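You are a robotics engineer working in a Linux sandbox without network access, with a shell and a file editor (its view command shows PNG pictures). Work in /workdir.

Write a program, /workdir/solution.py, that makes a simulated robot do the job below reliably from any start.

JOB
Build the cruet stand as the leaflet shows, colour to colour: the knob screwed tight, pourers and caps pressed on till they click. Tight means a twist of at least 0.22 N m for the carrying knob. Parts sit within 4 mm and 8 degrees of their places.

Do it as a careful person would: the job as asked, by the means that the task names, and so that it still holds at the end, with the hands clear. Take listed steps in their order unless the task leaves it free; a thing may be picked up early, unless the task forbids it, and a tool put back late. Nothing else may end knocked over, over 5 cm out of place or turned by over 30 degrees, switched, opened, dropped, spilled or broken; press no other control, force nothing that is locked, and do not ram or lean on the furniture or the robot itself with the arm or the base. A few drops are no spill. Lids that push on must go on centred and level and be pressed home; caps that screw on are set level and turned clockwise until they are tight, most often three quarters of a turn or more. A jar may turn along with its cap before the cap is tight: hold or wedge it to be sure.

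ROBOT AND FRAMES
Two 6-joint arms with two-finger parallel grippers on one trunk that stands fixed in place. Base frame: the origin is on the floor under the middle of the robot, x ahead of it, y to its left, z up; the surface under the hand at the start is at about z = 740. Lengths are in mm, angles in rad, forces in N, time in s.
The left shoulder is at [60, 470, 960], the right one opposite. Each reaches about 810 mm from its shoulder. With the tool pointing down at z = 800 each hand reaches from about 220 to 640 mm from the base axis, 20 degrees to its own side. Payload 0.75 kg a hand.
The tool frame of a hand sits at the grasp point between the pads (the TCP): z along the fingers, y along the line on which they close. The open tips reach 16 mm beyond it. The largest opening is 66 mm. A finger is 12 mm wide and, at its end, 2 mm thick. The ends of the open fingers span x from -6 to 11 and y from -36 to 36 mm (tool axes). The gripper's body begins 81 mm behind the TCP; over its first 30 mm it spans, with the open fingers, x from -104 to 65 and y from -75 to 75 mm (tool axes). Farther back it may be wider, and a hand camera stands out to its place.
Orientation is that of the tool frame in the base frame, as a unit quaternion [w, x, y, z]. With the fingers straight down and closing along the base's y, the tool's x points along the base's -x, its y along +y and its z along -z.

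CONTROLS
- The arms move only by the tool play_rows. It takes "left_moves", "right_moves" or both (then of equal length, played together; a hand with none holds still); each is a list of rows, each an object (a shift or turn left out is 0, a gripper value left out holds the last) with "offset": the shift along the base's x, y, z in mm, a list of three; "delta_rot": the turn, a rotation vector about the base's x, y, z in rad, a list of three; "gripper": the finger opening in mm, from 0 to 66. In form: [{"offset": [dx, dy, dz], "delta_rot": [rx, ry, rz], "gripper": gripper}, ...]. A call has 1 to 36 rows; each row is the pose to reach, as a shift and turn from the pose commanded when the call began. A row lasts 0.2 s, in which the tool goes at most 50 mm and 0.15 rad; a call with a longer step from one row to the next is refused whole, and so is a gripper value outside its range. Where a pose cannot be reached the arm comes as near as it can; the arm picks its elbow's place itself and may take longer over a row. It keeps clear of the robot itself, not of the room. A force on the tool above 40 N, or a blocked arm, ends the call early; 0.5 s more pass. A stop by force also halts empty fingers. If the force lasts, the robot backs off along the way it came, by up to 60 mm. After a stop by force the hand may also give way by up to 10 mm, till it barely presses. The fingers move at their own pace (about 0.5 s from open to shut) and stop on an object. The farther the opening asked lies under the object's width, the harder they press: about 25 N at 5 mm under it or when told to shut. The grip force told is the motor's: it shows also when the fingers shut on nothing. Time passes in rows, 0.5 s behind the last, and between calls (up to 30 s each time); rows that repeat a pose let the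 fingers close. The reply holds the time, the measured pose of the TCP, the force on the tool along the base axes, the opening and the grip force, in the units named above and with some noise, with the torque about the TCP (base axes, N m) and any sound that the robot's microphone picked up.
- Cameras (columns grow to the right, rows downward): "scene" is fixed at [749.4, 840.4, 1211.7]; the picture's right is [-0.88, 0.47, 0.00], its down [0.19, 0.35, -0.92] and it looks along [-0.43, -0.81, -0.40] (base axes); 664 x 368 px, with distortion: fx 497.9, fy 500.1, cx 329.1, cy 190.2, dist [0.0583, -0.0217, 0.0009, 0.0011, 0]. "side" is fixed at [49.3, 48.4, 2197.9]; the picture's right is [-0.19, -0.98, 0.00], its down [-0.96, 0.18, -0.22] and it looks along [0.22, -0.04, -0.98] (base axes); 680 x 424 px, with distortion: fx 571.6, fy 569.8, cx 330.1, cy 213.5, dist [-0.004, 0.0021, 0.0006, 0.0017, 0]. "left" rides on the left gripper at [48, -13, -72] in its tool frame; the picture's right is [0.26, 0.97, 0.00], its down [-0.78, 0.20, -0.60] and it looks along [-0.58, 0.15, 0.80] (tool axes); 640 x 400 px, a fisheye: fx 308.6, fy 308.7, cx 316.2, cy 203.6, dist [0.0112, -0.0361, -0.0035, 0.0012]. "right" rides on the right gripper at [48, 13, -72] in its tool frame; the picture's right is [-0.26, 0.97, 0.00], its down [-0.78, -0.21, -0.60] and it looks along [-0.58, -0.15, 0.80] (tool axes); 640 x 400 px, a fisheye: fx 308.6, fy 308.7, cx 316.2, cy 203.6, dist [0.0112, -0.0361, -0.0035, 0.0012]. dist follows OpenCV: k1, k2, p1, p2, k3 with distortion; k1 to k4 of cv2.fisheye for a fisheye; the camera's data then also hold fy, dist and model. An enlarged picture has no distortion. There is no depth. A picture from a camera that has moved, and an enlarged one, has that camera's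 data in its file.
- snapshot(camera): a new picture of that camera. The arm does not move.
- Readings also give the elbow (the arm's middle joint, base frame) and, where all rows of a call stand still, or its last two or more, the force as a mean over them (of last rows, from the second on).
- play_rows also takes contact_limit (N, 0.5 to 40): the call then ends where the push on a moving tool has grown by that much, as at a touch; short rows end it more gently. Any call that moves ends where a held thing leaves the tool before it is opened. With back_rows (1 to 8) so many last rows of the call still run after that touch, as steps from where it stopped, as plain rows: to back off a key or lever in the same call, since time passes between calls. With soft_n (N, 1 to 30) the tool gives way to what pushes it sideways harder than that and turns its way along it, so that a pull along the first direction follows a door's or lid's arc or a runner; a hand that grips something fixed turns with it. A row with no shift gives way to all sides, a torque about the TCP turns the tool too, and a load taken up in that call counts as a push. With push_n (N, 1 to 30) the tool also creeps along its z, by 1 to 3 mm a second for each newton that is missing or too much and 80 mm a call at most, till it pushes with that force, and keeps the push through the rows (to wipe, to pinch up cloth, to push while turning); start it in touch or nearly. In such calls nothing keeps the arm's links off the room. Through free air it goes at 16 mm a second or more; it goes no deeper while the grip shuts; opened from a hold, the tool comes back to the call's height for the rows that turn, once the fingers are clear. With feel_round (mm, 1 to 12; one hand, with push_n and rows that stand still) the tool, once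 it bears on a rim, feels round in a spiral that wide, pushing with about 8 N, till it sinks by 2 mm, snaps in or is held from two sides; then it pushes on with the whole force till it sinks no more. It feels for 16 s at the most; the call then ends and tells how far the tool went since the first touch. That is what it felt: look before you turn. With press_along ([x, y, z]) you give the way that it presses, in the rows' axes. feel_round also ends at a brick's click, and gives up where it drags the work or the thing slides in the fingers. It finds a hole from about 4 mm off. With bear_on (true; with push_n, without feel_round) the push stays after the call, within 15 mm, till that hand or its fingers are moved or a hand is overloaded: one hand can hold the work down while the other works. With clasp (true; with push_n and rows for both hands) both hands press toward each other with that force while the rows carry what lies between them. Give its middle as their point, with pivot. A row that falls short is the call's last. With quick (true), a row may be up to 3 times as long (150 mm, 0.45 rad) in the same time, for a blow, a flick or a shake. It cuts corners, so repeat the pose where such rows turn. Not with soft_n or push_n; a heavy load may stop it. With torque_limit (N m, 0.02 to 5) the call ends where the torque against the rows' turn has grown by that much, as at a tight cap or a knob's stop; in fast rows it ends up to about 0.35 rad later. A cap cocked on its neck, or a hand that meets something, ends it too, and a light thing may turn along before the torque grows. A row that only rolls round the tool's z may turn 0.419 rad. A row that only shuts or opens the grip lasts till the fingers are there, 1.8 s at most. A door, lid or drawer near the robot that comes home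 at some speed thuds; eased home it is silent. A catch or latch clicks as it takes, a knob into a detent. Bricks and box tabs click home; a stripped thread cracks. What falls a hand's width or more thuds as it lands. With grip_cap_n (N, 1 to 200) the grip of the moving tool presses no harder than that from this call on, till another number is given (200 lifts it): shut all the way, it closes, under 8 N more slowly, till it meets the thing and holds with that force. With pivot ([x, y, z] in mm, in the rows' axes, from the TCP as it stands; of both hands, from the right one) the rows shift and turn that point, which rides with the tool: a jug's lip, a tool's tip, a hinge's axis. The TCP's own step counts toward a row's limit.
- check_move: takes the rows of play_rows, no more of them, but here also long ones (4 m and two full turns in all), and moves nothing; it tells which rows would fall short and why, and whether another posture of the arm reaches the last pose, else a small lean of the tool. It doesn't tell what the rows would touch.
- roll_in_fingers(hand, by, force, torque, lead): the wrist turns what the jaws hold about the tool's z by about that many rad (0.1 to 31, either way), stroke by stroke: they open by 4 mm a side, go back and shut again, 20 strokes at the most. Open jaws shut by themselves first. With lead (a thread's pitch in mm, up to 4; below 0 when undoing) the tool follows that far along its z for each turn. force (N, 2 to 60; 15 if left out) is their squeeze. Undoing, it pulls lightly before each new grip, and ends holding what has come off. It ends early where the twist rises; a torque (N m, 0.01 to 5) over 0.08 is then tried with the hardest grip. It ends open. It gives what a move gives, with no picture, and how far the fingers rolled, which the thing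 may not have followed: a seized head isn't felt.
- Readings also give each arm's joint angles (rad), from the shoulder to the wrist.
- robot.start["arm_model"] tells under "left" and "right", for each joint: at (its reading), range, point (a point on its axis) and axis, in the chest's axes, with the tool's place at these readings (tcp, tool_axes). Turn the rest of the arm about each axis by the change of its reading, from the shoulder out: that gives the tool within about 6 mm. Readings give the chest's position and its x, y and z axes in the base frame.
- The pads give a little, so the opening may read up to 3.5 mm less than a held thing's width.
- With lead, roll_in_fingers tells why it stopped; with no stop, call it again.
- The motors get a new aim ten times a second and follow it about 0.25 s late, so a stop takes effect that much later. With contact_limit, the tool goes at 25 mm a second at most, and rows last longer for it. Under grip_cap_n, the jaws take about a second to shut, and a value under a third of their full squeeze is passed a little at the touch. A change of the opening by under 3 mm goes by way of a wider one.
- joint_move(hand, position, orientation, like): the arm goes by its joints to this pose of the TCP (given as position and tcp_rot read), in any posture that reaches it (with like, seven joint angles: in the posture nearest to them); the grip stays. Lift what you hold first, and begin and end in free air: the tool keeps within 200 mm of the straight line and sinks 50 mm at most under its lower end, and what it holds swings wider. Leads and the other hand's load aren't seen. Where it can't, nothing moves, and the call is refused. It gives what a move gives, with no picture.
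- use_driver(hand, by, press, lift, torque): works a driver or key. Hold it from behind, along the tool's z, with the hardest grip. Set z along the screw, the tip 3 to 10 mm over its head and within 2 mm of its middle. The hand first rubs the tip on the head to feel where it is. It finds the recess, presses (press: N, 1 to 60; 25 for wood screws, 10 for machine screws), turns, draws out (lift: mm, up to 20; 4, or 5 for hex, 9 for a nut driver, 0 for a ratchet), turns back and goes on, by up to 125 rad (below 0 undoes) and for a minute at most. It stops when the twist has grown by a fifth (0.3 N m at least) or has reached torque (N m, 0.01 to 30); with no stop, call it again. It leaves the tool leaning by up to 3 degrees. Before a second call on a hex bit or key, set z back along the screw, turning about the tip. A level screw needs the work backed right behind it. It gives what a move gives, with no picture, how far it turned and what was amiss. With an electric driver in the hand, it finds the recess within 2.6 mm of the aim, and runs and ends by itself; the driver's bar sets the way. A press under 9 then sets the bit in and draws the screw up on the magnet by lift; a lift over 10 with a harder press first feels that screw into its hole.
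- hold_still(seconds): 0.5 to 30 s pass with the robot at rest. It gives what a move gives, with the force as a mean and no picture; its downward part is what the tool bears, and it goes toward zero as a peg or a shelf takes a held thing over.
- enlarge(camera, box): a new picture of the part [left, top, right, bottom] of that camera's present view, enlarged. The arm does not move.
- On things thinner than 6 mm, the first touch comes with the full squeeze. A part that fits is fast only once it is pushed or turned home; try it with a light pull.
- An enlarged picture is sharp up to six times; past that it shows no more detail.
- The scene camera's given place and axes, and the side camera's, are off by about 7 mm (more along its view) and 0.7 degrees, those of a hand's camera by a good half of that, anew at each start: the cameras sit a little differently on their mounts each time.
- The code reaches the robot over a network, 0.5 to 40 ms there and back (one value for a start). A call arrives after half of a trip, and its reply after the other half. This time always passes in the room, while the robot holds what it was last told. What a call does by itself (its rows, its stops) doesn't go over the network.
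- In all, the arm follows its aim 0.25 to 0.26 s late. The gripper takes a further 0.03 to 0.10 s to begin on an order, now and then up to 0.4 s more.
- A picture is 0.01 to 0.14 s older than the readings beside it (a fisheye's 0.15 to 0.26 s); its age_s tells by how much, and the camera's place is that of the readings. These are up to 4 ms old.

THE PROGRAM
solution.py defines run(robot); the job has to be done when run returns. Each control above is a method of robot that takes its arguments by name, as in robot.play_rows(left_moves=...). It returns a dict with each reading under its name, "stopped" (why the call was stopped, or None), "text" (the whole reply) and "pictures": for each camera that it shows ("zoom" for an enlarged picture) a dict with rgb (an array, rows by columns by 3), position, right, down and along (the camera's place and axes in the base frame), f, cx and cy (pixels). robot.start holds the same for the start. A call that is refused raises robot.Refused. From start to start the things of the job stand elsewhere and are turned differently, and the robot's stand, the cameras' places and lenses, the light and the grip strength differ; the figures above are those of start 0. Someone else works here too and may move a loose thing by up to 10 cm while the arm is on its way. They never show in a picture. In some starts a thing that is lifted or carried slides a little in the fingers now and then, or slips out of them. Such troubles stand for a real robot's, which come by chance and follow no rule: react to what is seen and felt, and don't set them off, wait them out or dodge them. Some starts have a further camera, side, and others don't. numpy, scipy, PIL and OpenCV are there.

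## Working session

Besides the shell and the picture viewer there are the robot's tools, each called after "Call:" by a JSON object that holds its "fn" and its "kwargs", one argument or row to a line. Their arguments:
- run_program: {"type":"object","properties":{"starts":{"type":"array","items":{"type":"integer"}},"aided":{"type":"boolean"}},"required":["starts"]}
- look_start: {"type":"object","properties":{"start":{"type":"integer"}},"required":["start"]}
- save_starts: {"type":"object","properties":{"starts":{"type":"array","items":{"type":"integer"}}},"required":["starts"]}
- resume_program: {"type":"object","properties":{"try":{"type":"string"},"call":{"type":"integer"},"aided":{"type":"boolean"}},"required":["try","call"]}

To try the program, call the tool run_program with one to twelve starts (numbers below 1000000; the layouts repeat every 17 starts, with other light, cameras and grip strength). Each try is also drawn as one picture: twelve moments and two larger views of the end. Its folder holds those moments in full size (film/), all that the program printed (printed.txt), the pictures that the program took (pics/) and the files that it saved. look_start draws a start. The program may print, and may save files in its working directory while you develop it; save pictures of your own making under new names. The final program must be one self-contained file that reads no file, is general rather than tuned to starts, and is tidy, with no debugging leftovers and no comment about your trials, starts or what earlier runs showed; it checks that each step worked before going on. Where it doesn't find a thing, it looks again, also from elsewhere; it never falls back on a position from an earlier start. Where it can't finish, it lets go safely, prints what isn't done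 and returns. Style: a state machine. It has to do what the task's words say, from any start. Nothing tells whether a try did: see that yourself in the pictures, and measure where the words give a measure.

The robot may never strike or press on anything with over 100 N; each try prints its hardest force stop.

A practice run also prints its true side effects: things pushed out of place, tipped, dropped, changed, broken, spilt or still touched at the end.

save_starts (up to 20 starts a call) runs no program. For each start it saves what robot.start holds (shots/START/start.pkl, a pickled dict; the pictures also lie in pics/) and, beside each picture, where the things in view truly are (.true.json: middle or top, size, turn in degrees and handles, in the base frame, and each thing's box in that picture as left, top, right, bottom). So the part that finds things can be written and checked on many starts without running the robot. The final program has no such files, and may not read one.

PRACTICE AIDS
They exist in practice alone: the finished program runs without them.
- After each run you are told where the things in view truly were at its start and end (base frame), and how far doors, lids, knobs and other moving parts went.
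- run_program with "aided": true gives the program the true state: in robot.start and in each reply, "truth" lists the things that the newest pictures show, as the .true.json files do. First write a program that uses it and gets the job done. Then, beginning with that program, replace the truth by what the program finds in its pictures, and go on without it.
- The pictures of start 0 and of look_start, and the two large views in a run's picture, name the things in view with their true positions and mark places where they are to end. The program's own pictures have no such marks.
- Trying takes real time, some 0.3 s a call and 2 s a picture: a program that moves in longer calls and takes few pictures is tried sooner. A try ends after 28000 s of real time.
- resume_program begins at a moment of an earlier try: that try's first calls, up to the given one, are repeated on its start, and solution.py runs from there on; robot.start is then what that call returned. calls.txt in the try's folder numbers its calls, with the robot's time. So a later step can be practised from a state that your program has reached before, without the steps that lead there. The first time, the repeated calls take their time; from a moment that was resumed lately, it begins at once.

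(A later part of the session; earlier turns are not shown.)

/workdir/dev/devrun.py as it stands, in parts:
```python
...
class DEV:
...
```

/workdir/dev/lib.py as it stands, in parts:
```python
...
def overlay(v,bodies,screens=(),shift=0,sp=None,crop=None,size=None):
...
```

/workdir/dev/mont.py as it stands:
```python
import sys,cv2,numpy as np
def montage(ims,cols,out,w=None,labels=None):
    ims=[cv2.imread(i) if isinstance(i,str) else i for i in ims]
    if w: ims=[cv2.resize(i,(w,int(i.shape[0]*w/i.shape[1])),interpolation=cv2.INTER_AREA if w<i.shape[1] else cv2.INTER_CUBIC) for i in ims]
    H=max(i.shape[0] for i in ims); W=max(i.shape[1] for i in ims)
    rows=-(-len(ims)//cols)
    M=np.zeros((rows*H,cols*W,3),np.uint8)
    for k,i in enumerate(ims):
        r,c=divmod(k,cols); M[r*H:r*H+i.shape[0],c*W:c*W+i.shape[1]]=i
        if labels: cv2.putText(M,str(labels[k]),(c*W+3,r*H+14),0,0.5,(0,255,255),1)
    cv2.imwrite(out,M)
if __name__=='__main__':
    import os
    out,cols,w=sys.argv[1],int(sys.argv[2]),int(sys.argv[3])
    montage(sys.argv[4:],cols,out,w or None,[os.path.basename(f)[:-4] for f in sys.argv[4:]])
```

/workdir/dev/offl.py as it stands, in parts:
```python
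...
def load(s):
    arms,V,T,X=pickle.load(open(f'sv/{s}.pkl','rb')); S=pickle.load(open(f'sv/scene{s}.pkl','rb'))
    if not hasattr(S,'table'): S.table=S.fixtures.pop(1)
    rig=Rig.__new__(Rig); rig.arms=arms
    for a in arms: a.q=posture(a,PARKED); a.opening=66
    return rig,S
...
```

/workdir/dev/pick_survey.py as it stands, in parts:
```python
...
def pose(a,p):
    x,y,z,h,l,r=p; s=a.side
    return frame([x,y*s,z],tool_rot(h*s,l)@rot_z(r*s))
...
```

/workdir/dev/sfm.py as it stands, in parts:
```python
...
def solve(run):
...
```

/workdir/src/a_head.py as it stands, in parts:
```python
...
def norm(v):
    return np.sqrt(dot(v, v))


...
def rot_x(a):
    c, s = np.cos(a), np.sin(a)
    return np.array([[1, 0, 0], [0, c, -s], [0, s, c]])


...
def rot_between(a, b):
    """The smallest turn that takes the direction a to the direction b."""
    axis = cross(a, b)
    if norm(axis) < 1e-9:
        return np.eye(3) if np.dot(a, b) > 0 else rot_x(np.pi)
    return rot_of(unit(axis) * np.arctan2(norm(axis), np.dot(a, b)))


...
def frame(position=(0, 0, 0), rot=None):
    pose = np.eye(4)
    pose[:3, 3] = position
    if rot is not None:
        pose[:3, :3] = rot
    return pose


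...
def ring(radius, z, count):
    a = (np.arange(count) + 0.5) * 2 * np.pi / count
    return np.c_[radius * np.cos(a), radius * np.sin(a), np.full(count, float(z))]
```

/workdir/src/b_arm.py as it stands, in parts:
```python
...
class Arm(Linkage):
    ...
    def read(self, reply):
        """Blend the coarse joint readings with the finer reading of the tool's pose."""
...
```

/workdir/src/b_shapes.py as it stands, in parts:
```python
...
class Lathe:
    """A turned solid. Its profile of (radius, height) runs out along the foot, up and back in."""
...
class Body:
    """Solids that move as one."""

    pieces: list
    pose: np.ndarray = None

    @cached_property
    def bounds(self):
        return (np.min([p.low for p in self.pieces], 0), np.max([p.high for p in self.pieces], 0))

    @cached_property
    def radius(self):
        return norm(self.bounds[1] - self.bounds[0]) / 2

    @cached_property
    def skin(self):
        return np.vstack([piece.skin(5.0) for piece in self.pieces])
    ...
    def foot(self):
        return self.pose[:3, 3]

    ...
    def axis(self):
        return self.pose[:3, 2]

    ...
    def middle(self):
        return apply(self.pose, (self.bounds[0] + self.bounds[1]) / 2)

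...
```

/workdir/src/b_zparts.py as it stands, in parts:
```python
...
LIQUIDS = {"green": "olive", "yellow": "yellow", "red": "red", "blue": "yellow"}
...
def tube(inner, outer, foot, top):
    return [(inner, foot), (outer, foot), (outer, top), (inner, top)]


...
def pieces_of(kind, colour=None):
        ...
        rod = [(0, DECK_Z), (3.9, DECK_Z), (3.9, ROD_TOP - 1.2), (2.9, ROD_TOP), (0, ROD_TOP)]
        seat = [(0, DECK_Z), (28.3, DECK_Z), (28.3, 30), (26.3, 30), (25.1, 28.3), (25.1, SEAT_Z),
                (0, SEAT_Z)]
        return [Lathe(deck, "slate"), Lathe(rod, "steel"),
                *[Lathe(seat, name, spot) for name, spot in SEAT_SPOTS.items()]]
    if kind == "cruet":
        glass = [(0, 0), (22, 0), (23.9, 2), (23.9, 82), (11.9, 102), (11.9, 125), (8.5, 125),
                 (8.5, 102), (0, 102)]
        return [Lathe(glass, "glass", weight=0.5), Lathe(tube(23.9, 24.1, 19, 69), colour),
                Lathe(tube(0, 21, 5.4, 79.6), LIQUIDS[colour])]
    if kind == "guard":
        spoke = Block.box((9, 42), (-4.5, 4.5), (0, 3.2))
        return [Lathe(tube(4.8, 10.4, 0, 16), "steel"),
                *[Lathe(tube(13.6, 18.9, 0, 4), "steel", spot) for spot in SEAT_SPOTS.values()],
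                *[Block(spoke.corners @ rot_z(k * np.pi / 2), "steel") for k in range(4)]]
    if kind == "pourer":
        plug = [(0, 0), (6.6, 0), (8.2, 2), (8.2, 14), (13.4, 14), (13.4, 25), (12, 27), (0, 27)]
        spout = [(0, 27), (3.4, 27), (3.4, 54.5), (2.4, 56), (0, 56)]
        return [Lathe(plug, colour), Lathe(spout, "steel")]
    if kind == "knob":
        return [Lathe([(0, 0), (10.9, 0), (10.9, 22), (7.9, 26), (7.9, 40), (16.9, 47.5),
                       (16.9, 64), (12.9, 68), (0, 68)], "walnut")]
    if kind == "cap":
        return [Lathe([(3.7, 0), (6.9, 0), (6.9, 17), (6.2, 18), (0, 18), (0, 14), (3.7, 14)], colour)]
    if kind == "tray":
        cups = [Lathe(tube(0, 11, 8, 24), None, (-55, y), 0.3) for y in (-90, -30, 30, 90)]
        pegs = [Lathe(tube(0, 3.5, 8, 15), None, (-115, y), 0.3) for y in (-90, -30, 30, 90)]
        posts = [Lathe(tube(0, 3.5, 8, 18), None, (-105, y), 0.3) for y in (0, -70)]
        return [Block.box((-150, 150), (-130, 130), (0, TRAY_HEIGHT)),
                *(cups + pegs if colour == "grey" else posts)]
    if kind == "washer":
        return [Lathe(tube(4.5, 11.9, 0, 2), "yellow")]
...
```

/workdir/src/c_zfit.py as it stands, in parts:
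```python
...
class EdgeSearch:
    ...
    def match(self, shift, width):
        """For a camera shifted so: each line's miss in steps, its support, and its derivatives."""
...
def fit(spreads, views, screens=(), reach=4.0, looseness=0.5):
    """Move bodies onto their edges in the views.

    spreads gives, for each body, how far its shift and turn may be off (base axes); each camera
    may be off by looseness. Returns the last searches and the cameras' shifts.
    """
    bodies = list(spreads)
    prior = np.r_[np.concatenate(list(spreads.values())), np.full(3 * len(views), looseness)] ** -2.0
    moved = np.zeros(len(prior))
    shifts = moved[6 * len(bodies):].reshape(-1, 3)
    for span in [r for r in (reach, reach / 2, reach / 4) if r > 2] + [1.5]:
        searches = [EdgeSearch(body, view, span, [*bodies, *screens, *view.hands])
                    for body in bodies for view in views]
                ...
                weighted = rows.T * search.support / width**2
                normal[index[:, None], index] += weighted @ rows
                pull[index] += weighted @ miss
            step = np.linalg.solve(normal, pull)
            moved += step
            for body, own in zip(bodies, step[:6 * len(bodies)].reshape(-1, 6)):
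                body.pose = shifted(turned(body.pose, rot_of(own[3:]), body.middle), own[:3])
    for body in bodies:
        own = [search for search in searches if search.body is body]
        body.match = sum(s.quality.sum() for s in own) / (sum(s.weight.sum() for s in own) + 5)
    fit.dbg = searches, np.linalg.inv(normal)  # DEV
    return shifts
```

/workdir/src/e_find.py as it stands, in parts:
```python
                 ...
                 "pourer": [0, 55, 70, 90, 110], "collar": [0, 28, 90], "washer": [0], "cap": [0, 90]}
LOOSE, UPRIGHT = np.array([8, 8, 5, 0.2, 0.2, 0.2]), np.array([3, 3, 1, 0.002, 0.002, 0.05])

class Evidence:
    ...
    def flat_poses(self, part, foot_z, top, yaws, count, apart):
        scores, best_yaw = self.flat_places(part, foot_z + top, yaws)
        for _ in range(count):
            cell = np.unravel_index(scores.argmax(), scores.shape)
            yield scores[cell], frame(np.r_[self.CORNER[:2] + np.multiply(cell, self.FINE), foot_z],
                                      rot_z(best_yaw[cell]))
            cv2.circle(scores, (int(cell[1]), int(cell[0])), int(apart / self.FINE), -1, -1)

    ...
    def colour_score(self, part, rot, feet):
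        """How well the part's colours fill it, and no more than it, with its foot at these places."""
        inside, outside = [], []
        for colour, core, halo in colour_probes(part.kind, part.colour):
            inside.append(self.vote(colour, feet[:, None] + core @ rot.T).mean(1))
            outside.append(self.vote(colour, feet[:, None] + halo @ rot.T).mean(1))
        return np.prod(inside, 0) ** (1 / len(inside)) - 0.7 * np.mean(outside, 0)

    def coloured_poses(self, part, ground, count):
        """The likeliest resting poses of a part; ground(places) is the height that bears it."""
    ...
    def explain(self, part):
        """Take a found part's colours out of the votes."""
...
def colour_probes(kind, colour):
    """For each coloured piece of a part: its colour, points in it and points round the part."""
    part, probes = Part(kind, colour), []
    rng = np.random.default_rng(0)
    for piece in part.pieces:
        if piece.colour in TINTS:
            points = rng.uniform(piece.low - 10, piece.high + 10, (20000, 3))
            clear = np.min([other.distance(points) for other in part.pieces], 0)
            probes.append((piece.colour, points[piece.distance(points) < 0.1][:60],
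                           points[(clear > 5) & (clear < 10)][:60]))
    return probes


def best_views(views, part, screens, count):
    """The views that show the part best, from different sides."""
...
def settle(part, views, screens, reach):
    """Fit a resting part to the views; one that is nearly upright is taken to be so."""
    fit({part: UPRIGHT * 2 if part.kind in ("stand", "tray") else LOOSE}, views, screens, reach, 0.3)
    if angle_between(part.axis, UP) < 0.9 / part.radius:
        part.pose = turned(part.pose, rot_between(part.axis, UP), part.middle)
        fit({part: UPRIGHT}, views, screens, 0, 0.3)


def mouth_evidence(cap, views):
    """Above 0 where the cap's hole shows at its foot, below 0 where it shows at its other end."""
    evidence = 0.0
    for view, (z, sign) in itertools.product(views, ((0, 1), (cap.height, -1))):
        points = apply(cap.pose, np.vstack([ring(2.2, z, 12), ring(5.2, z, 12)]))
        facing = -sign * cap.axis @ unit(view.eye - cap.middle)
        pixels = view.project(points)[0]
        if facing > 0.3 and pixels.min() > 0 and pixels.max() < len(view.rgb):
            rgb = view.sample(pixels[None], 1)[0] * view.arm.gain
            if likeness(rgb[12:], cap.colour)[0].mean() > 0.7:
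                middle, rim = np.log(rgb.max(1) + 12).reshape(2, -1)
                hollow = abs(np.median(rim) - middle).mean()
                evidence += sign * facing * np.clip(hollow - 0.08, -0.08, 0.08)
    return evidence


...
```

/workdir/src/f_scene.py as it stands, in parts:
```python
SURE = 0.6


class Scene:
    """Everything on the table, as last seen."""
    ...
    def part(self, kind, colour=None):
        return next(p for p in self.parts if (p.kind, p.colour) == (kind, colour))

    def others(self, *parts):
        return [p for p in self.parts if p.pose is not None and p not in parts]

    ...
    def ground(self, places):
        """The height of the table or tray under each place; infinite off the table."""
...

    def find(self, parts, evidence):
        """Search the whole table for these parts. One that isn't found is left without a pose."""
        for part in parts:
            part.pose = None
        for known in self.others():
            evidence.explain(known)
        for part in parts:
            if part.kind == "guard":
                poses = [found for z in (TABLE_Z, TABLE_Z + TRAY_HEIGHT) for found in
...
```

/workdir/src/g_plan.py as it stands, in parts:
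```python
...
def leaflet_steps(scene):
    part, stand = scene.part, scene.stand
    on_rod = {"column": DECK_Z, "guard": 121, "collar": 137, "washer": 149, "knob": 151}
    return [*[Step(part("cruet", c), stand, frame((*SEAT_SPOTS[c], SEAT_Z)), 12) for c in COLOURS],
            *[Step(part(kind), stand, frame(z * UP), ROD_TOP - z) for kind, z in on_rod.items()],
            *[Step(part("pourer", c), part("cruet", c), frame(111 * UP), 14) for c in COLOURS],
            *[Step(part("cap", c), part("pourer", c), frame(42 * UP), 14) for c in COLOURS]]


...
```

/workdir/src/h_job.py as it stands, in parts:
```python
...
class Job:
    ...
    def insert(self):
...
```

View /workdir/dev/a.png

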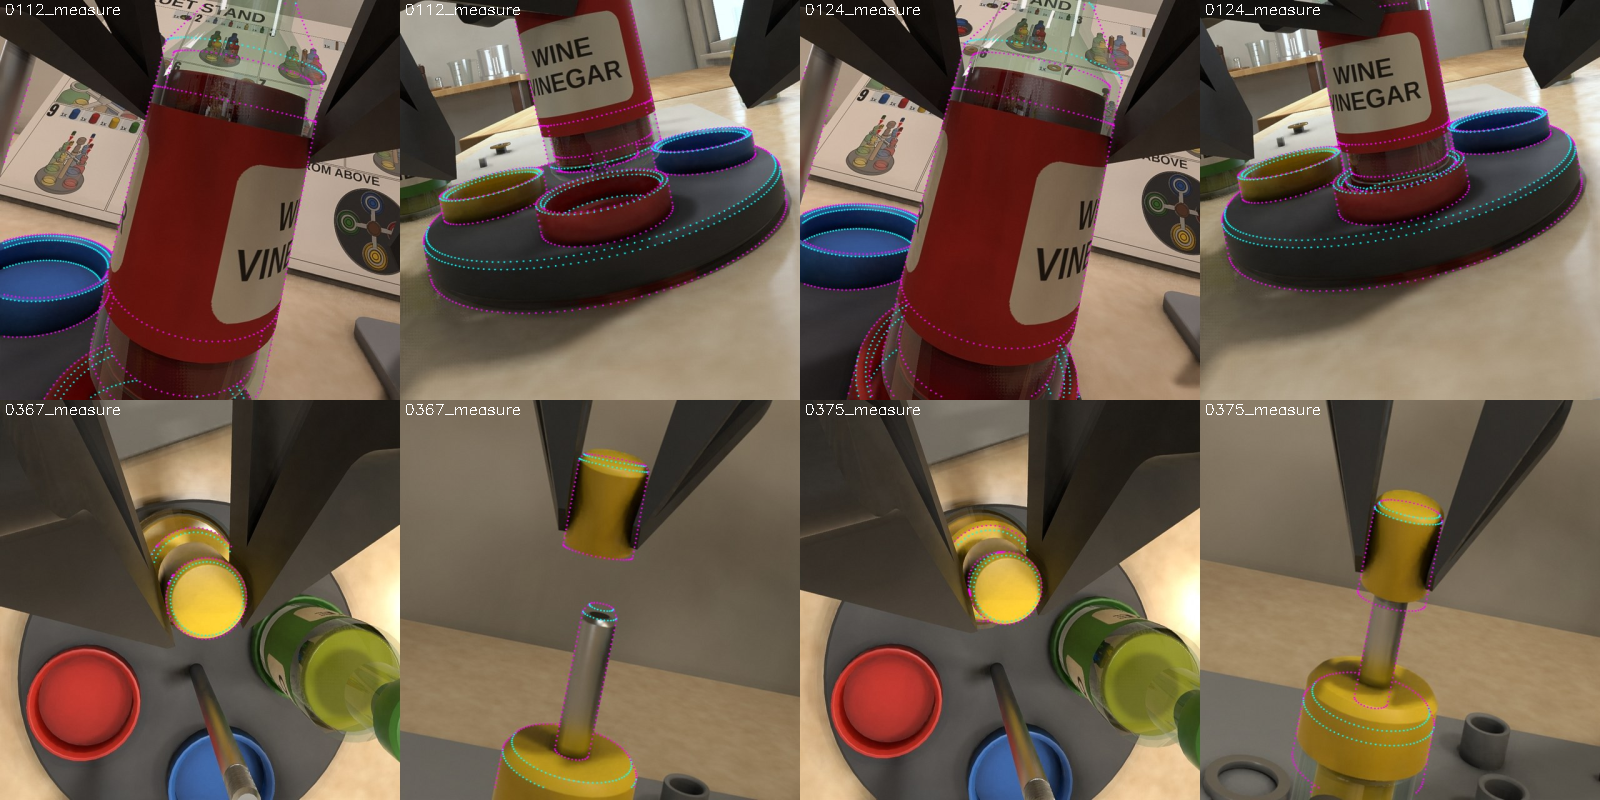

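```bash
cd /workdir; python - <<'E'
p='src/b_zparts.py'; s=open(p).read()
s=s.replace("(8.2, 14), (13.4, 14), (13.4, 25), (12, 27), (0, 27)]","(8.2, 16), (13.4, 16), (13.4, 27), (12, 29), (0, 29)]").replace("[(0, 27), (3.4, 27), (3.4, 54.5)","[(0, 29), (3.4, 29), (3.4, 54.5)")
s=s.replace("(0, 14), (3.7, 14)]","(0, 12), (3.7, 12)]")
open(p,'w').write(s)
p='src/g_plan.py'; s=open(p).read()
s=s.replace("frame(111 * UP), 14)","frame(109 * UP), 16)").replace("frame(42 * UP), 14)","frame(44 * UP), 12)")
open(p,'w').write(s)
E
cat > dev/shape.py <<'E'
# per-corner residuals of the lathe models over saved looks
from lib import *
from collections import defaultdict
kinds=sys.argv[1].split(','); R=defaultdict(list); M=defaultdict(list)
for f in sorted(sum((glob.glob(f'/workdir/runs/{r}*/look/*.pkl') for r in sys.argv[2:]),[])):
    views,bodies,before,screens,sh=pickle.load(open(f,'rb'))
    if not any(b.kind in kinds for b in bodies): continue
    shifts=fit({b:LOOSE/2 for b in bodies},views,screens,5,0.7)
    for s in fit.dbg[0]:
        b=s.body
        if b.kind not in kinds: continue
        M[b.kind].append(b.match)
        if b.match<.4: continue
        miss,by,pts=s.match(shifts[views.index(s.view)],1.5); q=s.quality/s.weight
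        miss,by,pts=s.match(shifts[views.index(s.view)],5); sup=s.support/s.weight
        L=s.local; r=np.hypot(L[:,0],L[:,1]); rad=(L*[1,1,0]/r[:,None])@b.pose[:3,:3].T
        C=np.vstack([p.starts for p in b.pieces])
        for i in range(len(L)):
            d=norm(C-[r[i],L[i,2]]); k=d.argmin()
            if d[k]<1e-3: key=(b.kind,'rim',*C[k])
            else:
                S=np.vstack([p.steps for p in b.pieces]); t=(dot([r[i],L[i,2]]-C,S)/dot(S,S)).clip(0,1); k=norm(C+S*t[:,None]-[r[i],L[i,2]]).argmin(); key=(b.kind,'limb',*(C[k]+S[k]/2))
            n=norm(by[i]); R[key].append((by[i]@rad[i]/n,by[i]@b.axis/n,miss[i]/n,sup[i],q[i],s.weight[i]))
for k in sorted(R):
    a=np.array(R[k]); w=a[:,3]; A=a[:,:2]*w[:,None]; x=np.linalg.solve(A.T@A+np.eye(2)*.02*(w@w+1),A.T@(a[:,2]*w))
    if len(a)>40: print(*k[:2],np.round(k[2:],1),'W',int(a[:,5].sum()),'q %.2f'%a[:,4].mean(),'dr,dz',x.round(2))
print({k:np.percentile(v,[5,50,95]).round(2) for k,v in M.items()})
E
cd dev; export OMP_NUM_THREADS=1 OPENBLAS_NUM_THREADS=1; (python shape.py cruet 015 018 > /tmp/a.txt &  python shape.py pourer,cap,knob,collar,washer,column 015 018 > /tmp/b.txt; wait); cat /tmp/a.txt /tmp/b.txt; cd ..; ls runs/018_start222/look | tr '\n' ' '
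```

```text
cruet limb [  8.5 113.5] W 450 q 0.88 dr,dz [-0.07 -0.  ]
cruet limb [ 11.9 113.5] W 461 q 0.92 dr,dz [-0.06  0.  ]
cruet limb [17.9 92. ] W 602 q 0.57 dr,dz [-0.04 -0.02]
cruet limb [21.  42.5] W 1444 q 0.39 dr,dz [-0.1  0. ]
cruet limb [23.9 42. ] W 815 q 0.89 dr,dz [-0.09 -0.  ]
cruet limb [24.1 44. ] W 3337 q 0.38 dr,dz [-0.09  0.  ]
cruet rim [  8.5 102. ] W 128 q 0.39 dr,dz [-0.07  0.07]
cruet rim [  8.5 125. ] W 430 q 0.58 dr,dz [0.09 0.15]
cruet rim [ 11.9 102. ] W 163 q 0.38 dr,dz [ 0.18 -0.01]
cruet rim [ 11.9 125. ] W 566 q 0.69 dr,dz [-0.02  0.03]
cruet rim [21.   5.4] W 1859 q 0.09 dr,dz [-0.26  0.61]
cruet rim [21.  79.6] W 3079 q 0.59 dr,dz [ 0.01 -0.26]
cruet rim [22.  0.] W 215 q 0.25 dr,dz [-0.25  0.24]
cruet rim [23.9  2. ] W 844 q 0.47 dr,dz [-0.32 -0.2 ]
cruet rim [23.9 69. ] W 2008 q 0.61 dr,dz [0.07 0.04]
cruet rim [23.9 82. ] W 729 q 0.52 dr,dz [0.03 0.2 ]
cruet rim [24.1 19. ] W 2579 q 0.89 dr,dz [ 0.06 -0.03]
cruet rim [24.1 69. ] W 1610 q 0.64 dr,dz [-0.04  0.08]
{'cruet': array([0.33, 0.53, 0.71])}
cap limb [6.9 8.5] W 968 q 0.75 dr,dz [-0.07 -0.01]
cap rim [3.7 0. ] W 36 q 0.80 dr,dz [ 0.05 -0.15]
cap rim [ 6.2 18. ] W 711 q 0.68 dr,dz [0.13 0.02]
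cap rim [6.9 0. ] W 784 q 0.52 dr,dz [-0.17  0.02]
cap rim [ 6.9 17. ] W 1004 q 0.85 dr,dz [-0.01 -0.01]
collar limb [13.1  6. ] W 207 q 0.94 dr,dz [0.04 0.01]
collar rim [4.9 0. ] W 118 q 0.70 dr,dz [0.03 0.26]
collar rim [ 4.9 12. ] W 231 q 0.57 dr,dz [ 0.03 -0.21]
collar rim [13.1  0. ] W 504 q 0.91 dr,dz [-0.11 -0.02]
collar rim [13.1 12. ] W 630 q 0.99 dr,dz [ 0.04 -0.03]
column limb [ 9.9 51.5] W 1363 q 0.71 dr,dz [-0.08 -0.  ]
column rim [  4.9 103. ] W 183 q 0.30 dr,dz [ 0.08 -0.01]
column rim [9.9 0. ] W 292 q 0.68 dr,dz [-0.06 -0.01]
column rim [  9.9 103. ] W 317 q 0.55 dr,dz [-0.02  0.05]
knob limb [ 7.9 33. ] W 75 q 0.95 dr,dz [-0. -0.]
knob limb [10.9 11. ] W 234 q 0.77 dr,dz [-0.08  0.  ]
knob limb [12.4 43.8] W 44 q 0.97 dr,dz [ 0.01 -0.01]
knob limb [16.9 55.8] W 96 q 0.70 dr,dz [-0.09 -0.  ]
knob rim [ 7.9 26. ] W 59 q 0.74 dr,dz [0.02 0.04]
knob rim [10.9  0. ] W 235 q 0.74 dr,dz [-0.11 -0.05]
knob rim [10.9 22. ] W 140 q 0.78 dr,dz [ 0.04 -0.03]
knob rim [12.9 68. ] W 210 q 0.75 dr,dz [0.05 0.08]
knob rim [16.9 47.5] W 188 q 0.70 dr,dz [-0.1  -0.34]
knob rim [16.9 64. ] W 193 q 0.49 dr,dz [-0.08  0.06]
pourer limb [ 3.4 41.8] W 1143 q 0.93 dr,dz [-0.01 -0.  ]
pourer limb [7.4 1. ] W 108 q 0.67 dr,dz [-0.17  0.13]
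pourer limb [8.2 9. ] W 375 q 0.65 dr,dz [-0.12  0.01]
pourer limb [12.7 28. ] W 104 q 0.71 dr,dz [0.01 0.01]
pourer limb [13.4 21.5] W 496 q 0.69 dr,dz [-0.01 -0.  ]
pourer rim [ 2.4 56. ] W 176 q 0.64 dr,dz [-0.12 -0.02]
pourer rim [ 3.4 29. ] W 384 q 0.94 dr,dz [ 0.01 -0.01]
pourer rim [ 3.4 54.5] W 201 q 0.50 dr,dz [-0.06  0.22]
pourer rim [6.6 0. ] W 318 q 0.87 dr,dz [-0.12 -0.04]
pourer rim [8.2 2. ] W 383 q 0.25 dr,dz [-0.41 -0.31]
pourer rim [12. 29.] W 1089 q 0.77 dr,dz [ 0.06 -0.  ]
pourer rim [13.4 16. ] W 1056 q 0.71 dr,dz [-0.11 -0.11]
pourer rim [13.4 27. ] W 816 q 0.86 dr,dz [ 0.04 -0.02]
washer rim [4.5 0. ] W 148 q 0.58 dr,dz [0.28 0.11]
washer rim [4.5 2. ] W 250 q 0.66 dr,dz [ 0.18 -0.13]
washer rim [11.9  0. ] W 294 q 0.84 dr,dz [-0.06  0.09]
washer rim [11.9  2. ] W 666 q 0.88 dr,dz [-0.01 -0.09]
{'column': array([0.54, 0.64, 0.73]), 'collar': array([0.38, 0.88, 0.93]), 'washer': array([0.62, 0.78, 0.85]), 'knob': array([0.55, 0.81, 0.81]), 'pourer': array([0.57, 0.76, 0.88]), 'cap': array([0.28, 0.73, 0.79])}
0091_look.jpg 0091_look.pkl 0095_reach.jpg 0095_reach.pkl 0103_stand.jpg 0103_stand.pkl 0107_measure.jpg 0107_measure.pkl 0111_measure.jpg 0111_measure.pkl 0118_measure.jpg 0118_measure.pkl 0127_look.jpg 0127_look.pkl 0130_reach.jpg 0130_reach.pkl 0138_stand.jpg 0138_stand.pkl 0143_measure.jpg 0143_measure.pkl 0147_measure.jpg 0147_measure.pkl 0155_measure.jpg 0155_measure.pkl 0164_look.jpg 0164_look.pkl 0167_reach.jpg 0167_reach.pkl 0175_stand.jpg 0175_stand.pkl 0179_measure.jpg 0179_measure.pkl 0183_measure.jpg 0183_measure.pkl 0191_measure.jpg 0191_measure.pkl 0218_measure.jpg 0218_measure.pkl 0224_look.jpg 0224_look.pkl 0227_reach.jpg 0227_reach.pkl 0235_stand.jpg 0235_stand.pkl 0239_measure.jpg 0239_measure.pkl 0243_measure.jpg 0243_measure.pkl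 0251_measure.jpg 0251_measure.pkl 0278_measure.jpg 0278_measure.pkl 0284_look.jpg 0284_look.pkl 0287_reach.jpg 0287_reach.pkl 0296_stand.jpg 0296_stand.pkl 0301_measure.jpg 0301_measure.pkl 0305_measure.jpg 0305_measure.pkl 0314_measure.jpg 0314_measure.pkl 0341_measure.jpg 0341_measure.pkl 0347_look.jpg 0347_look.pkl 0350_reach.jpg 0350_reach.pkl 0359_stand.jpg 0359_stand.pkl 0363_measure.jpg 0363_measure.pkl 0367_measure.jpg 0367_measure.pkl 0375_measure.jpg 0375_measure.pkl 0402_measure.jpg 0402_measure.pkl 
```

```bash
cd /workdir; cat dev/t9.py; python - <<'E'
p='src/b_zparts.py'; s=open(p).read()
s=s.replace("""        return [Lathe(glass, "glass", weight=0.5), Lathe(tube(23.9, 24.1, 19, 69), colour),
                Lathe(tube(0, 21, 5.4, 79.6), LIQUIDS[colour])]""","""        return [Lathe(glass, "glass", weight=0.7), Lathe(tube(0, 21, 5.4, 69), None, weight=0.05),
                Lathe(tube(23.9, 24.1, 19, 69), colour), Lathe(tube(0, 20.9, 62, 79.4), LIQUIDS[colour])]""")
open(p,'w').write(s)
p='src/e_find.py'; s=open(p).read()
s=s.replace("""            clear = np.min(""","""            if kind == "cruet":  # the middle of its band is a white label
                points = points[abs(points[:, 2] - 44) > 18]
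            clear = np.min(""").replace("(20000, 3)","(30000, 3)")
open(p,'w').write(s)
E
cd dev; export OMP_NUM_THREADS=1 OPENBLAS_NUM_THREADS=1; time (seq 170 186 | xargs -P 2 -n 1 python t9.py 2>&1 | cut -c1-260)
```

```text
from lib import *
out=pickle.load(open('cols.pkl','rb'))
for s in map(int,sys.argv[1:]):
    arms,V,T,X=pickle.load(open(f'sv/{s}.pkl','rb')); t=time.time(); W=out[s][0]
    for a in arms: a.gain=TABLE_COLOUR/Evidence([v for v in V if v.arm is a]).table_colour()
    S=Scene(V,X); msg=f'{s} {time.time()-t:.0f}s trays {[round(float(p.match),2) for p in S.trays]}'
    for n,k in NAMES.items():
        p=S.part(*k)
        if p.pose is None: msg+=f'\n   MISSING {p} {sorted(p.dbg,key=lambda d:-d[1])[:2]}'; continue
        if n not in T:
            if p.axis[2]<.99: msg+=f'\n   ({p} {p.middle} {p.axis} {p.match:.2f} {mouth_evidence(p,V):.2f})'
            continue
        e=p.middle-apply(W,T[n]['centre']); tl=np.degrees(angle_between(p.axis,UP))
        if norm(e)>2.7 or abs(tl-T[n]['tilt'])>3: msg+=f'\n   {p} {e} tilt {tl:.0f}/{T[n]["tilt"]} {sorted(p.dbg,key=lambda d:-d[1])[:2]}'
    msg+='\n   '+' '.join(f'{p.kind[:3]}{p.match:.2f}'+(f'/{len(p.dbg)}' if len(p.dbg)>1 else '') for p in S.others())
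    print(msg,flush=True); pickle.dump(S,open(f'sv/scene{s}.pkl','wb'))
171 13s trays [0.85, 0.81]
   sta0.82 cru0.65 cru0.64 cru0.75 cru0.67 col0.85 kno0.82 pou0.91 pou0.92 pou0.93 pou0.76 gua0.92 col0.91 was0.86 cap0.92 cap0.92 cap0.95 cap0.90
170 16s trays [0.84, 0.82]
   sta0.80 cru0.66 cru0.66 cru0.69 cru0.65 col0.79 kno0.81 pou0.80 pou0.83/24 pou0.90 pou0.70 gua0.89 col0.73 was0.79/3 cap0.89 cap0.90 cap0.93 cap0.61
172 23s trays [0.85, 0.85]
   green cruet [  3.08 -38.37   0.01] tilt 89/90 [(0.29, 0.57, array([371., 404., 764.]), -0.0), (0.42, 0.56, array([375., 366., 764.]), 0.01)]
   yellow cap [-0.07 -0.16 -0.04] tilt 4/0 [(0.6, 0.92, array([ 560., -490.,  749.]), 1.0), (0.55, 0.57, array([ 558., -489.,  751.]), 0.26)]
   sta0.81 cru0.61/3 cru0.68/24 cru0.74 cru0.56/24 col0.86 kno0.88 pou0.92 pou0.92 pou0.91 pou0.73 gua0.88 col0.87 was0.84/2 cap0.74 cap0.92/8 cap0.93 cap0.88
173 20s trays [0.82, 0.84]
   blue pourer [-0.24  5.16  3.57] tilt 5/55 [(0.52, 0.39, array([ 305., -454.,  755.]), 0.02), (0.57, 0.38, array([ 309., -447.,  764.]), 1.0)]
   sta0.76 cru0.61 cru0.57/24 cru0.70 cru0.55/24 col0.84 kno0.81 pou0.84 pou0.87 pou0.73 pou0.38/24 gua0.83 col0.79 was0.67/2 cap0.81 cap0.80 cap0.90 cap0.64
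175 13s trays [0.82, 0.81]
   (blue cap [ 310.43 -200.1   748.89] [ 0.99 -0.01  0.13] 0.68 0.00)
   sta0.81 cru0.63 cru0.62 cru0.69 cru0.68 col0.86 kno0.80 pou0.86 pou0.90 pou0.93 pou0.74 gua0.90 col0.81 was0.83/3 cap0.93 cap0.91 cap0.93 cap0.68/9
174 21s trays [0.81, 0.84]
   blue cruet [  2.24 -38.02  -0.74] tilt 90/90 [(0.3, 0.49, array([509., 435., 763.]), 0.01), (0.19, 0.22, array([502., 431., 762.]), -0.01)]
   sta0.77 cru0.49/14 cru0.61 cru0.74 cru0.71/23 col0.85 kno0.87 pou0.80 pou0.85 pou0.86 pou0.83/15 gua0.88 col0.84/21 was0.71/2 cap0.74/9 cap0.92 cap0.87 cap0.75
176 22s trays [0.84, 0.82]
   sta0.80 cru0.57/20 cru0.60 cru0.59/24 cru0.63 col0.83 kno0.83 pou0.78 pou0.87/24 pou0.90 pou0.70 gua0.87 col0.86 was0.81/2 cap0.70 cap0.88 cap0.91 cap0.57/24
177 27s trays [0.84, 0.89]
   green cruet [ -3.54 -37.88  -1.24] tilt 90/90 [(0.21, 0.72, array([398., 445., 763.]), 0.0), (0.42, 0.51, array([395., 407., 763.]), 0.01)]
   sta0.82 cru0.55/24 cru0.64 cru0.78/24 cru0.51/24 col0.86 kno0.81 pou0.81 pou0.90/24 pou0.89 pou0.75 gua0.93 col0.86/2 was0.79/2 cap0.82/8 cap0.89 cap0.92 cap0.66
178 13s trays [0.86, 0.86]
   sta0.82 cru0.68 cru0.70 cru0.72 cru0.72 col0.88 kno0.92 pou0.85 pou0.89 pou0.94 pou0.75 gua0.92 col0.87 was0.83/2 cap0.79/9 cap0.92 cap0.95 cap0.85
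179 12s trays [0.87, 0.84]
   sta0.81 cru0.62 cru0.61 cru0.70 cru0.72 col0.77 kno0.69 pou0.87 pou0.91 pou0.91 pou0.74 gua0.88 col0.81 was0.85 cap0.72 cap0.87 cap0.86 cap0.89
180 15s trays [0.85, 0.87]
   sta0.83 cru0.62 cru0.70/24 cru0.74 cru0.68 col0.88 kno0.82 pou0.82 pou0.89 pou0.93 pou0.90 gua0.93 col0.87 was0.86/2 cap0.73 cap0.89 cap0.94 cap0.70
181 17s trays [0.85, 0.86]
   sta0.81 cru0.61 cru0.71 cru0.71/24 cru0.62 col0.83 kno0.87 pou0.79 pou0.86/14 pou0.88 pou0.72 gua0.94 col0.79 was0.76/2 cap0.81 cap0.90 cap0.90 cap0.65
182 14s trays [0.81, 0.73]
   sta0.78 cru0.66 cru0.61/2 cru0.70 cru0.60 col0.79 kno0.75 pou0.86 pou0.84 pou0.91 pou0.74 gua0.85 col0.74/11 was0.77/2 cap0.81 cap0.89/11 cap0.90 cap0.60
183 14s trays [0.83, 0.85]
   sta0.84 cru0.69 cru0.63 cru0.74 cru0.65 col0.84 kno0.82 pou0.93 pou0.92 pou0.93 pou0.94 gua0.86 col0.84/18 was0.86 cap0.76 cap0.92 cap0.85 cap0.71
184 18s trays [0.83, 0.79]
   sta0.74 cru0.60 cru0.65 cru0.65/24 cru0.65 col0.80 kno0.85 pou0.74 pou0.86 pou0.87 pou0.81 gua0.77 col0.82 was0.82/2 cap0.90 cap0.86/8 cap0.80 cap0.57/16
185 18s trays [0.82, 0.8]
   red cruet [-37.34   2.34  -1.04] tilt 90/90 [(0.44, 0.39, array([672., 363., 763.]), -0.0), (0.35, 0.37, array([683., 363., 760.]), 0.0)]
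   (red cap [ 444.74 -378.88  747.22] [-0.05 -1.   -0.02] 0.87 0.11)
   sta0.76 cru0.63 cru0.39/24 cru0.73 cru0.58/18 col0.80 kno0.78 pou0.82 pou0.89 pou0.90 pou0.66 gua0.91 col0.85/4 was0.75 cap0.89 cap0.86 cap0.87/8 cap0.85
186 15s trays [0.83, 0.79]
   (blue cap [ 260.55 -425.05  748.91] [0.23 0.04 0.97] 0.71 0.09)
   sta0.77 cru0.57/19 cru0.69 cru0.68 cru0.62 col0.89 kno0.79 pou0.83 pou0.90 pou0.88 pou0.87 gua0.87 col0.89 was0.82 cap0.75 cap0.87 cap0.89 cap0.71/24
real	2m31.564s
user	4m48.590s
sys	0m8.281s
```

```bash
cd /workdir/dev; cat > t11.py <<'E'
from lib import *
T_=[]
for a in sys.argv[1:]:
    s,k,c=a.split(',')
    arms,V,T,X=pickle.load(open(f'sv/{s}.pkl','rb')); S=pickle.load(open(f'sv/scene{s}.pkl','rb')); p=S.part(k,c or None)
    T_.append(np.hstack([overlay(v,[p],S.others(p),crop=(p.middle,p.radius*1.4),size=260) for v in best_views(V,p,S.others(p),5)]))
cv2.imwrite('a.png',np.vstack(T_))
E
python t11.py 177,cruet,green 185,cruet,red 174,cruet,blue 173,pourer,blue
```

```text
(no output)
```

View /workdir/dev/a.png

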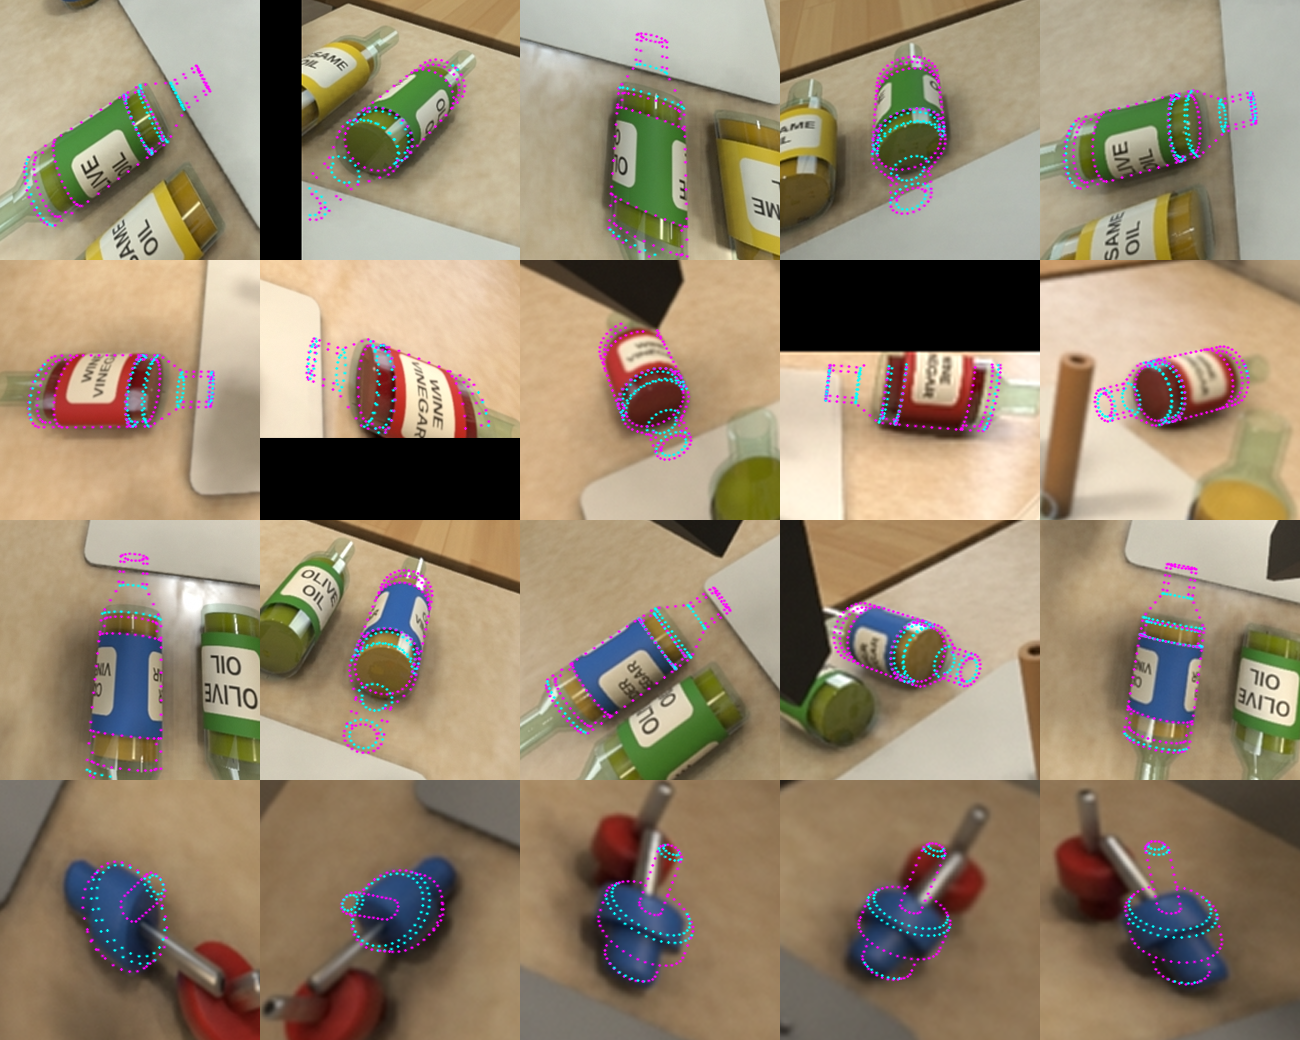

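```bash
cd /workdir; python - <<'E'
def sub(p,*pairs):
    s=open(p).read()
    for a,b in zip(pairs[::2],pairs[1::2]):
        assert s.count(a)==1,(p,a,s.count(a))
        s=s.replace(a,b)
    open(p,'w').write(s)
open('dev/ed.py','w').write('''def sub(p,*pairs):
    p='/workdir/'+p; s=open(p).read()
    for a,b in zip(pairs[::2],pairs[1::2]):
        assert s.count(a)==1,(p,a,s.count(a))
        s=s.replace(a,b)
    open(p,'w').write(s)
def between(p,a,b,new):
    """replace from the start of a up to the start of b (None: end)"""
    p='/workdir/'+p; s=open(p).read(); assert s.count(a)==1,(a,s.count(a))
    i=s.index(a); j=s.index(b,i+1) if b else len(s)
    open(p,'w').write(s[:i]+new+s[j:])
''')
import sys; sys.path.insert(0,'dev')
from ed import *
sub('src/c_zfit.py','''    may be off by looseness. Returns the last searches and the cameras' shifts.''','''    may be off by looseness. Sets the bodies' matches and returns the cameras' shifts.''',
'''        own = [search for search in searches if search.body is body]
        body.match = sum(s.quality.sum() for s in own) / (sum(s.weight.sum() for s in own) + 5)
''','''        found, expected = np.zeros((2, len(views)))
        for search in searches:
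            if search.body is body:
                v = views.index(search.view)
                found[v], expected[v] = search.quality.sum(), search.weight.sum()
        body.match, body.view_matches = found.sum() / (expected.sum() + 5), found / (expected + 5)
''')
open('src/c_zfit.py','a').write('''
def keep_best(part, poses, adjust, enough=1.0):
    """Let adjust() fit the part from each of these poses, and keep the one that matches best."""
    results = []
    for part.pose in poses:
        adjust()
        results.append((part.match, part.view_matches, part.pose))
        if part.match > enough:
            break
    part.match, part.view_matches, part.pose = max(results, key=lambda result: result[0])


''')
sub('src/b_shapes.py','''    pose: np.ndarray = None

''','''    pose: np.ndarray = None
    match: float = 0.0  # the share of its edges that the last fit found
    view_matches: np.ndarray = None

''')
sub('src/e_find.py','''def mouth_evidence(''','''def look_alikes(part):
    """Poses that leave the part's colour in about the same place: first its own and the reverse."""
    heart = colour_probes(part.kind, part.colour)[0][1][:, 2].mean() * UP
    rots = [np.eye(3), rot_x(np.pi)]
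    if part.match < SURE and part.radius < 45:
        rots += [rot_between(UP, axis) for tilt in (0.8, 1.57, 2.35) for axis in ring(np.sin(tilt), np.cos(tilt), 8)]
    return [part.pose @ frame(heart + slide * UP, rot) @ frame(-heart)
            for k, rot in enumerate(rots) for slide in ((0, -5, 5) if k < 2 else (0,))]


def mouth_evidence(''','''LOOSE, UPRIGHT =''','''SURE = 0.6  # a match that needs no second thought
LOOSE, UPRIGHT =''')
sub('src/f_scene.py','''SURE = 0.6


''','')
between('src/f_scene.py','    def find(self, parts',None,'''    def confirm(self, part, evidence):
        """Whether the part is where it was, as far as these views can tell."""
        trial = part.at(part.pose)
        views = best_views(evidence.views, trial, self.others(part), 7)
        if len(views) < 3:
            return True
        settle(trial, views, self.others(part), 5)
        if trial.match > SURE:
            part.pose = trial.pose
        return trial.match > SURE

    def find(self, parts, evidence):
        """Search the whole table for these parts. One that isn't found is left without a pose."""
        for part in parts:
            part.pose = None
        for known in self.others():
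            evidence.explain(known)
        for part in parts:
            screens = self.others(part)
            self.take_likeliest(part, evidence, screens)
            if part.pose is None:
                continue
            if part.kind not in ("stand", "guard") and (part.match < SURE or part.axis[2] < 0.999):
                keep_best(part, look_alikes(part), lambda: settle(
                    part, best_views(evidence.views, part, screens, 7), screens, 9))
            evidence.explain(part)

    def take_likeliest(self, part, evidence, screens):
        if part.kind == "guard":
            poses = [found for z in (TABLE_Z, TABLE_Z + TRAY_HEIGHT) for found in
                     evidence.flat_poses(part, z, 3, np.arange(0, np.pi / 2, 0.035), 3, 30)]
        else:
            poses = [found for lift in ((0, 8) if part.kind == "washer" else (0,)) for found in
                     evidence.coloured_poses(part, lambda places: self.ground(places) + lift, 20)]
        best = 0.15
        part.dbg = []  # DEV
        for score, pose in sorted(poses, key=lambda entry: -entry[0]):
            trial = part.at(pose)
            settle(trial, best_views(evidence.views, trial, screens, 7), screens, 9)
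            if part.kind != "guard":
                score = evidence.colour_score(part, trial.pose[:3, :3], trial.foot[None])[0]
            merit = trial.match * np.sqrt(max(score, 0))
            part.dbg.append((round(float(score), 2), round(float(trial.match), 2), trial.middle.round(), round(float(trial.axis[2]), 2)))  # DEV
            if merit > best:
                best, part.pose, part.match = merit, trial.pose, trial.match
                if trial.match > SURE and trial.axis[2] > 0.999:
                    break


''')
E
cd dev; export OMP_NUM_THREADS=1 OPENBLAS_NUM_THREADS=1; time (seq 170 186 | xargs -P 2 -n 1 python t9.py 2>&1 | cut -c1-200 | grep -v trays)
```

```text
   sta0.82 cru0.65 cru0.64 cru0.75 cru0.67 col0.85 kno0.82 pou0.91 pou0.92 pou0.93 pou0.76 gua0.92 col0.91 was0.86 cap0.92 cap0.92 cap0.95 cap0.90
   sta0.80 cru0.66 cru0.66 cru0.69 cru0.65 col0.79 kno0.81 pou0.80 pou0.83/20 pou0.90 pou0.70 gua0.89 col0.73 was0.78 cap0.89 cap0.90 cap0.93 cap0.61
   sta0.81 cru0.61/3 cru0.69/20 cru0.74 cru0.72/20 col0.86 kno0.88 pou0.92 pou0.92 pou0.91 pou0.73 gua0.88 col0.87 was0.85/2 cap0.74 cap0.91/8 cap0.93 cap0.88
   sta0.76 cru0.61 cru0.56/20 cru0.70 cru0.55/20 col0.84 kno0.81 pou0.84 pou0.87 pou0.73 pou0.61/20 gua0.83 col0.79 was0.67 cap0.81 cap0.80 cap0.90 cap0.64
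   (blue cap [ 310.22 -200.07  748.79] [ 0.99 -0.05  0.1 ] 0.69 0.00)
   sta0.81 cru0.63 cru0.62 cru0.69 cru0.68 col0.86 kno0.80 pou0.86 pou0.90 pou0.93 pou0.74 gua0.90 col0.81 was0.82/2 cap0.93 cap0.91 cap0.93 cap0.69/9
   sta0.77 cru0.67/14 cru0.61 cru0.74 cru0.71/20 col0.85 kno0.87 pou0.80 pou0.85 pou0.86 pou0.83/15 gua0.88 col0.85/20 was0.70 cap0.76/9 cap0.92 cap0.87 cap0.75
   sta0.80 cru0.57/20 cru0.60 cru0.59/20 cru0.63 col0.83 kno0.83 pou0.78 pou0.87/20 pou0.90 pou0.70 gua0.87 col0.86 was0.81/2 cap0.70 cap0.88 cap0.91 cap0.57/20
   sta0.82 cru0.55/20 cru0.64 cru0.77/20 cru0.56/20 col0.86 kno0.81 pou0.81 pou0.91/20 pou0.89 pou0.75 gua0.93 col0.86/2 was0.79 cap0.82/8 cap0.89 cap0.92 cap0.66
   sta0.82 cru0.68 cru0.70 cru0.72 cru0.72 col0.88 kno0.92 pou0.85 pou0.89 pou0.94 pou0.75 gua0.92 col0.87 was0.84 cap0.80/9 cap0.92 cap0.95 cap0.85
   sta0.81 cru0.62 cru0.61 cru0.70 cru0.72 col0.77 kno0.69 pou0.87 pou0.91 pou0.91 pou0.74 gua0.88 col0.81 was0.85 cap0.72 cap0.87 cap0.86 cap0.89
   sta0.83 cru0.62 cru0.71/20 cru0.74 cru0.68 col0.88 kno0.82 pou0.82 pou0.89 pou0.93 pou0.90 gua0.93 col0.87 was0.86 cap0.73 cap0.89 cap0.94 cap0.70
   sta0.81 cru0.61 cru0.71 cru0.71/20 cru0.62 col0.83 kno0.87 pou0.79 pou0.87/14 pou0.88 pou0.72 gua0.94 col0.79 was0.73/2 cap0.81 cap0.90 cap0.90 cap0.65
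   collar [-0.28  0.09  0.37] tilt 148/32 [(0.55, 0.74, array([443.,  61., 752.]), 0.85), (0.51, 0.71, array([443.,  61., 752.]), 0.85)]
   sta0.78 cru0.66 cru0.61/2 cru0.70 cru0.60 col0.79 kno0.75 pou0.86 pou0.84 pou0.91 pou0.74 gua0.85 col0.73/11 was0.79 cap0.81 cap0.89/11 cap0.90 cap0.60
   collar [-0.81  0.28  0.12] tilt 146/33 [(0.61, 0.84, array([626., 389., 752.]), 0.83), (0.58, 0.83, array([626., 389., 752.]), 0.83)]
   sta0.84 cru0.69 cru0.63 cru0.74 cru0.65 col0.84 kno0.82 pou0.93 pou0.92 pou0.93 pou0.94 gua0.86 col0.85/18 was0.86 cap0.76 cap0.92 cap0.85 cap0.71
   (blue cap [ 404.53 -492.9   747.44] [-0.14  0.12  0.98] 0.60 0.21)
   sta0.74 cru0.60 cru0.65 cru0.65/20 cru0.65 col0.80 kno0.85 pou0.74 pou0.86 pou0.87 pou0.81 gua0.77 col0.82 was0.83/3 cap0.90 cap0.86/8 cap0.80 cap0.60/16
   (red cap [ 444.8  -378.47  746.99] [ 0.05  1.   -0.04] 0.89 -0.10)
   sta0.76 cru0.63 cru0.68/20 cru0.73 cru0.58/18 col0.80 kno0.78 pou0.82 pou0.89 pou0.90 pou0.66 gua0.91 col0.85/4 was0.72 cap0.89 cap0.86 cap0.89/8 cap0.85
   (blue cap [ 260.44 -424.93  748.99] [0.25 0.02 0.97] 0.71 0.07)
   sta0.77 cru0.58/19 cru0.69 cru0.68 cru0.62 col0.89 kno0.79 pou0.83 pou0.90 pou0.88 pou0.87 gua0.88 col0.89 was0.81 cap0.75 cap0.87 cap0.89 cap0.71/20
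real	2m37.653s
user	4m47.824s
sys	0m7.860s
```

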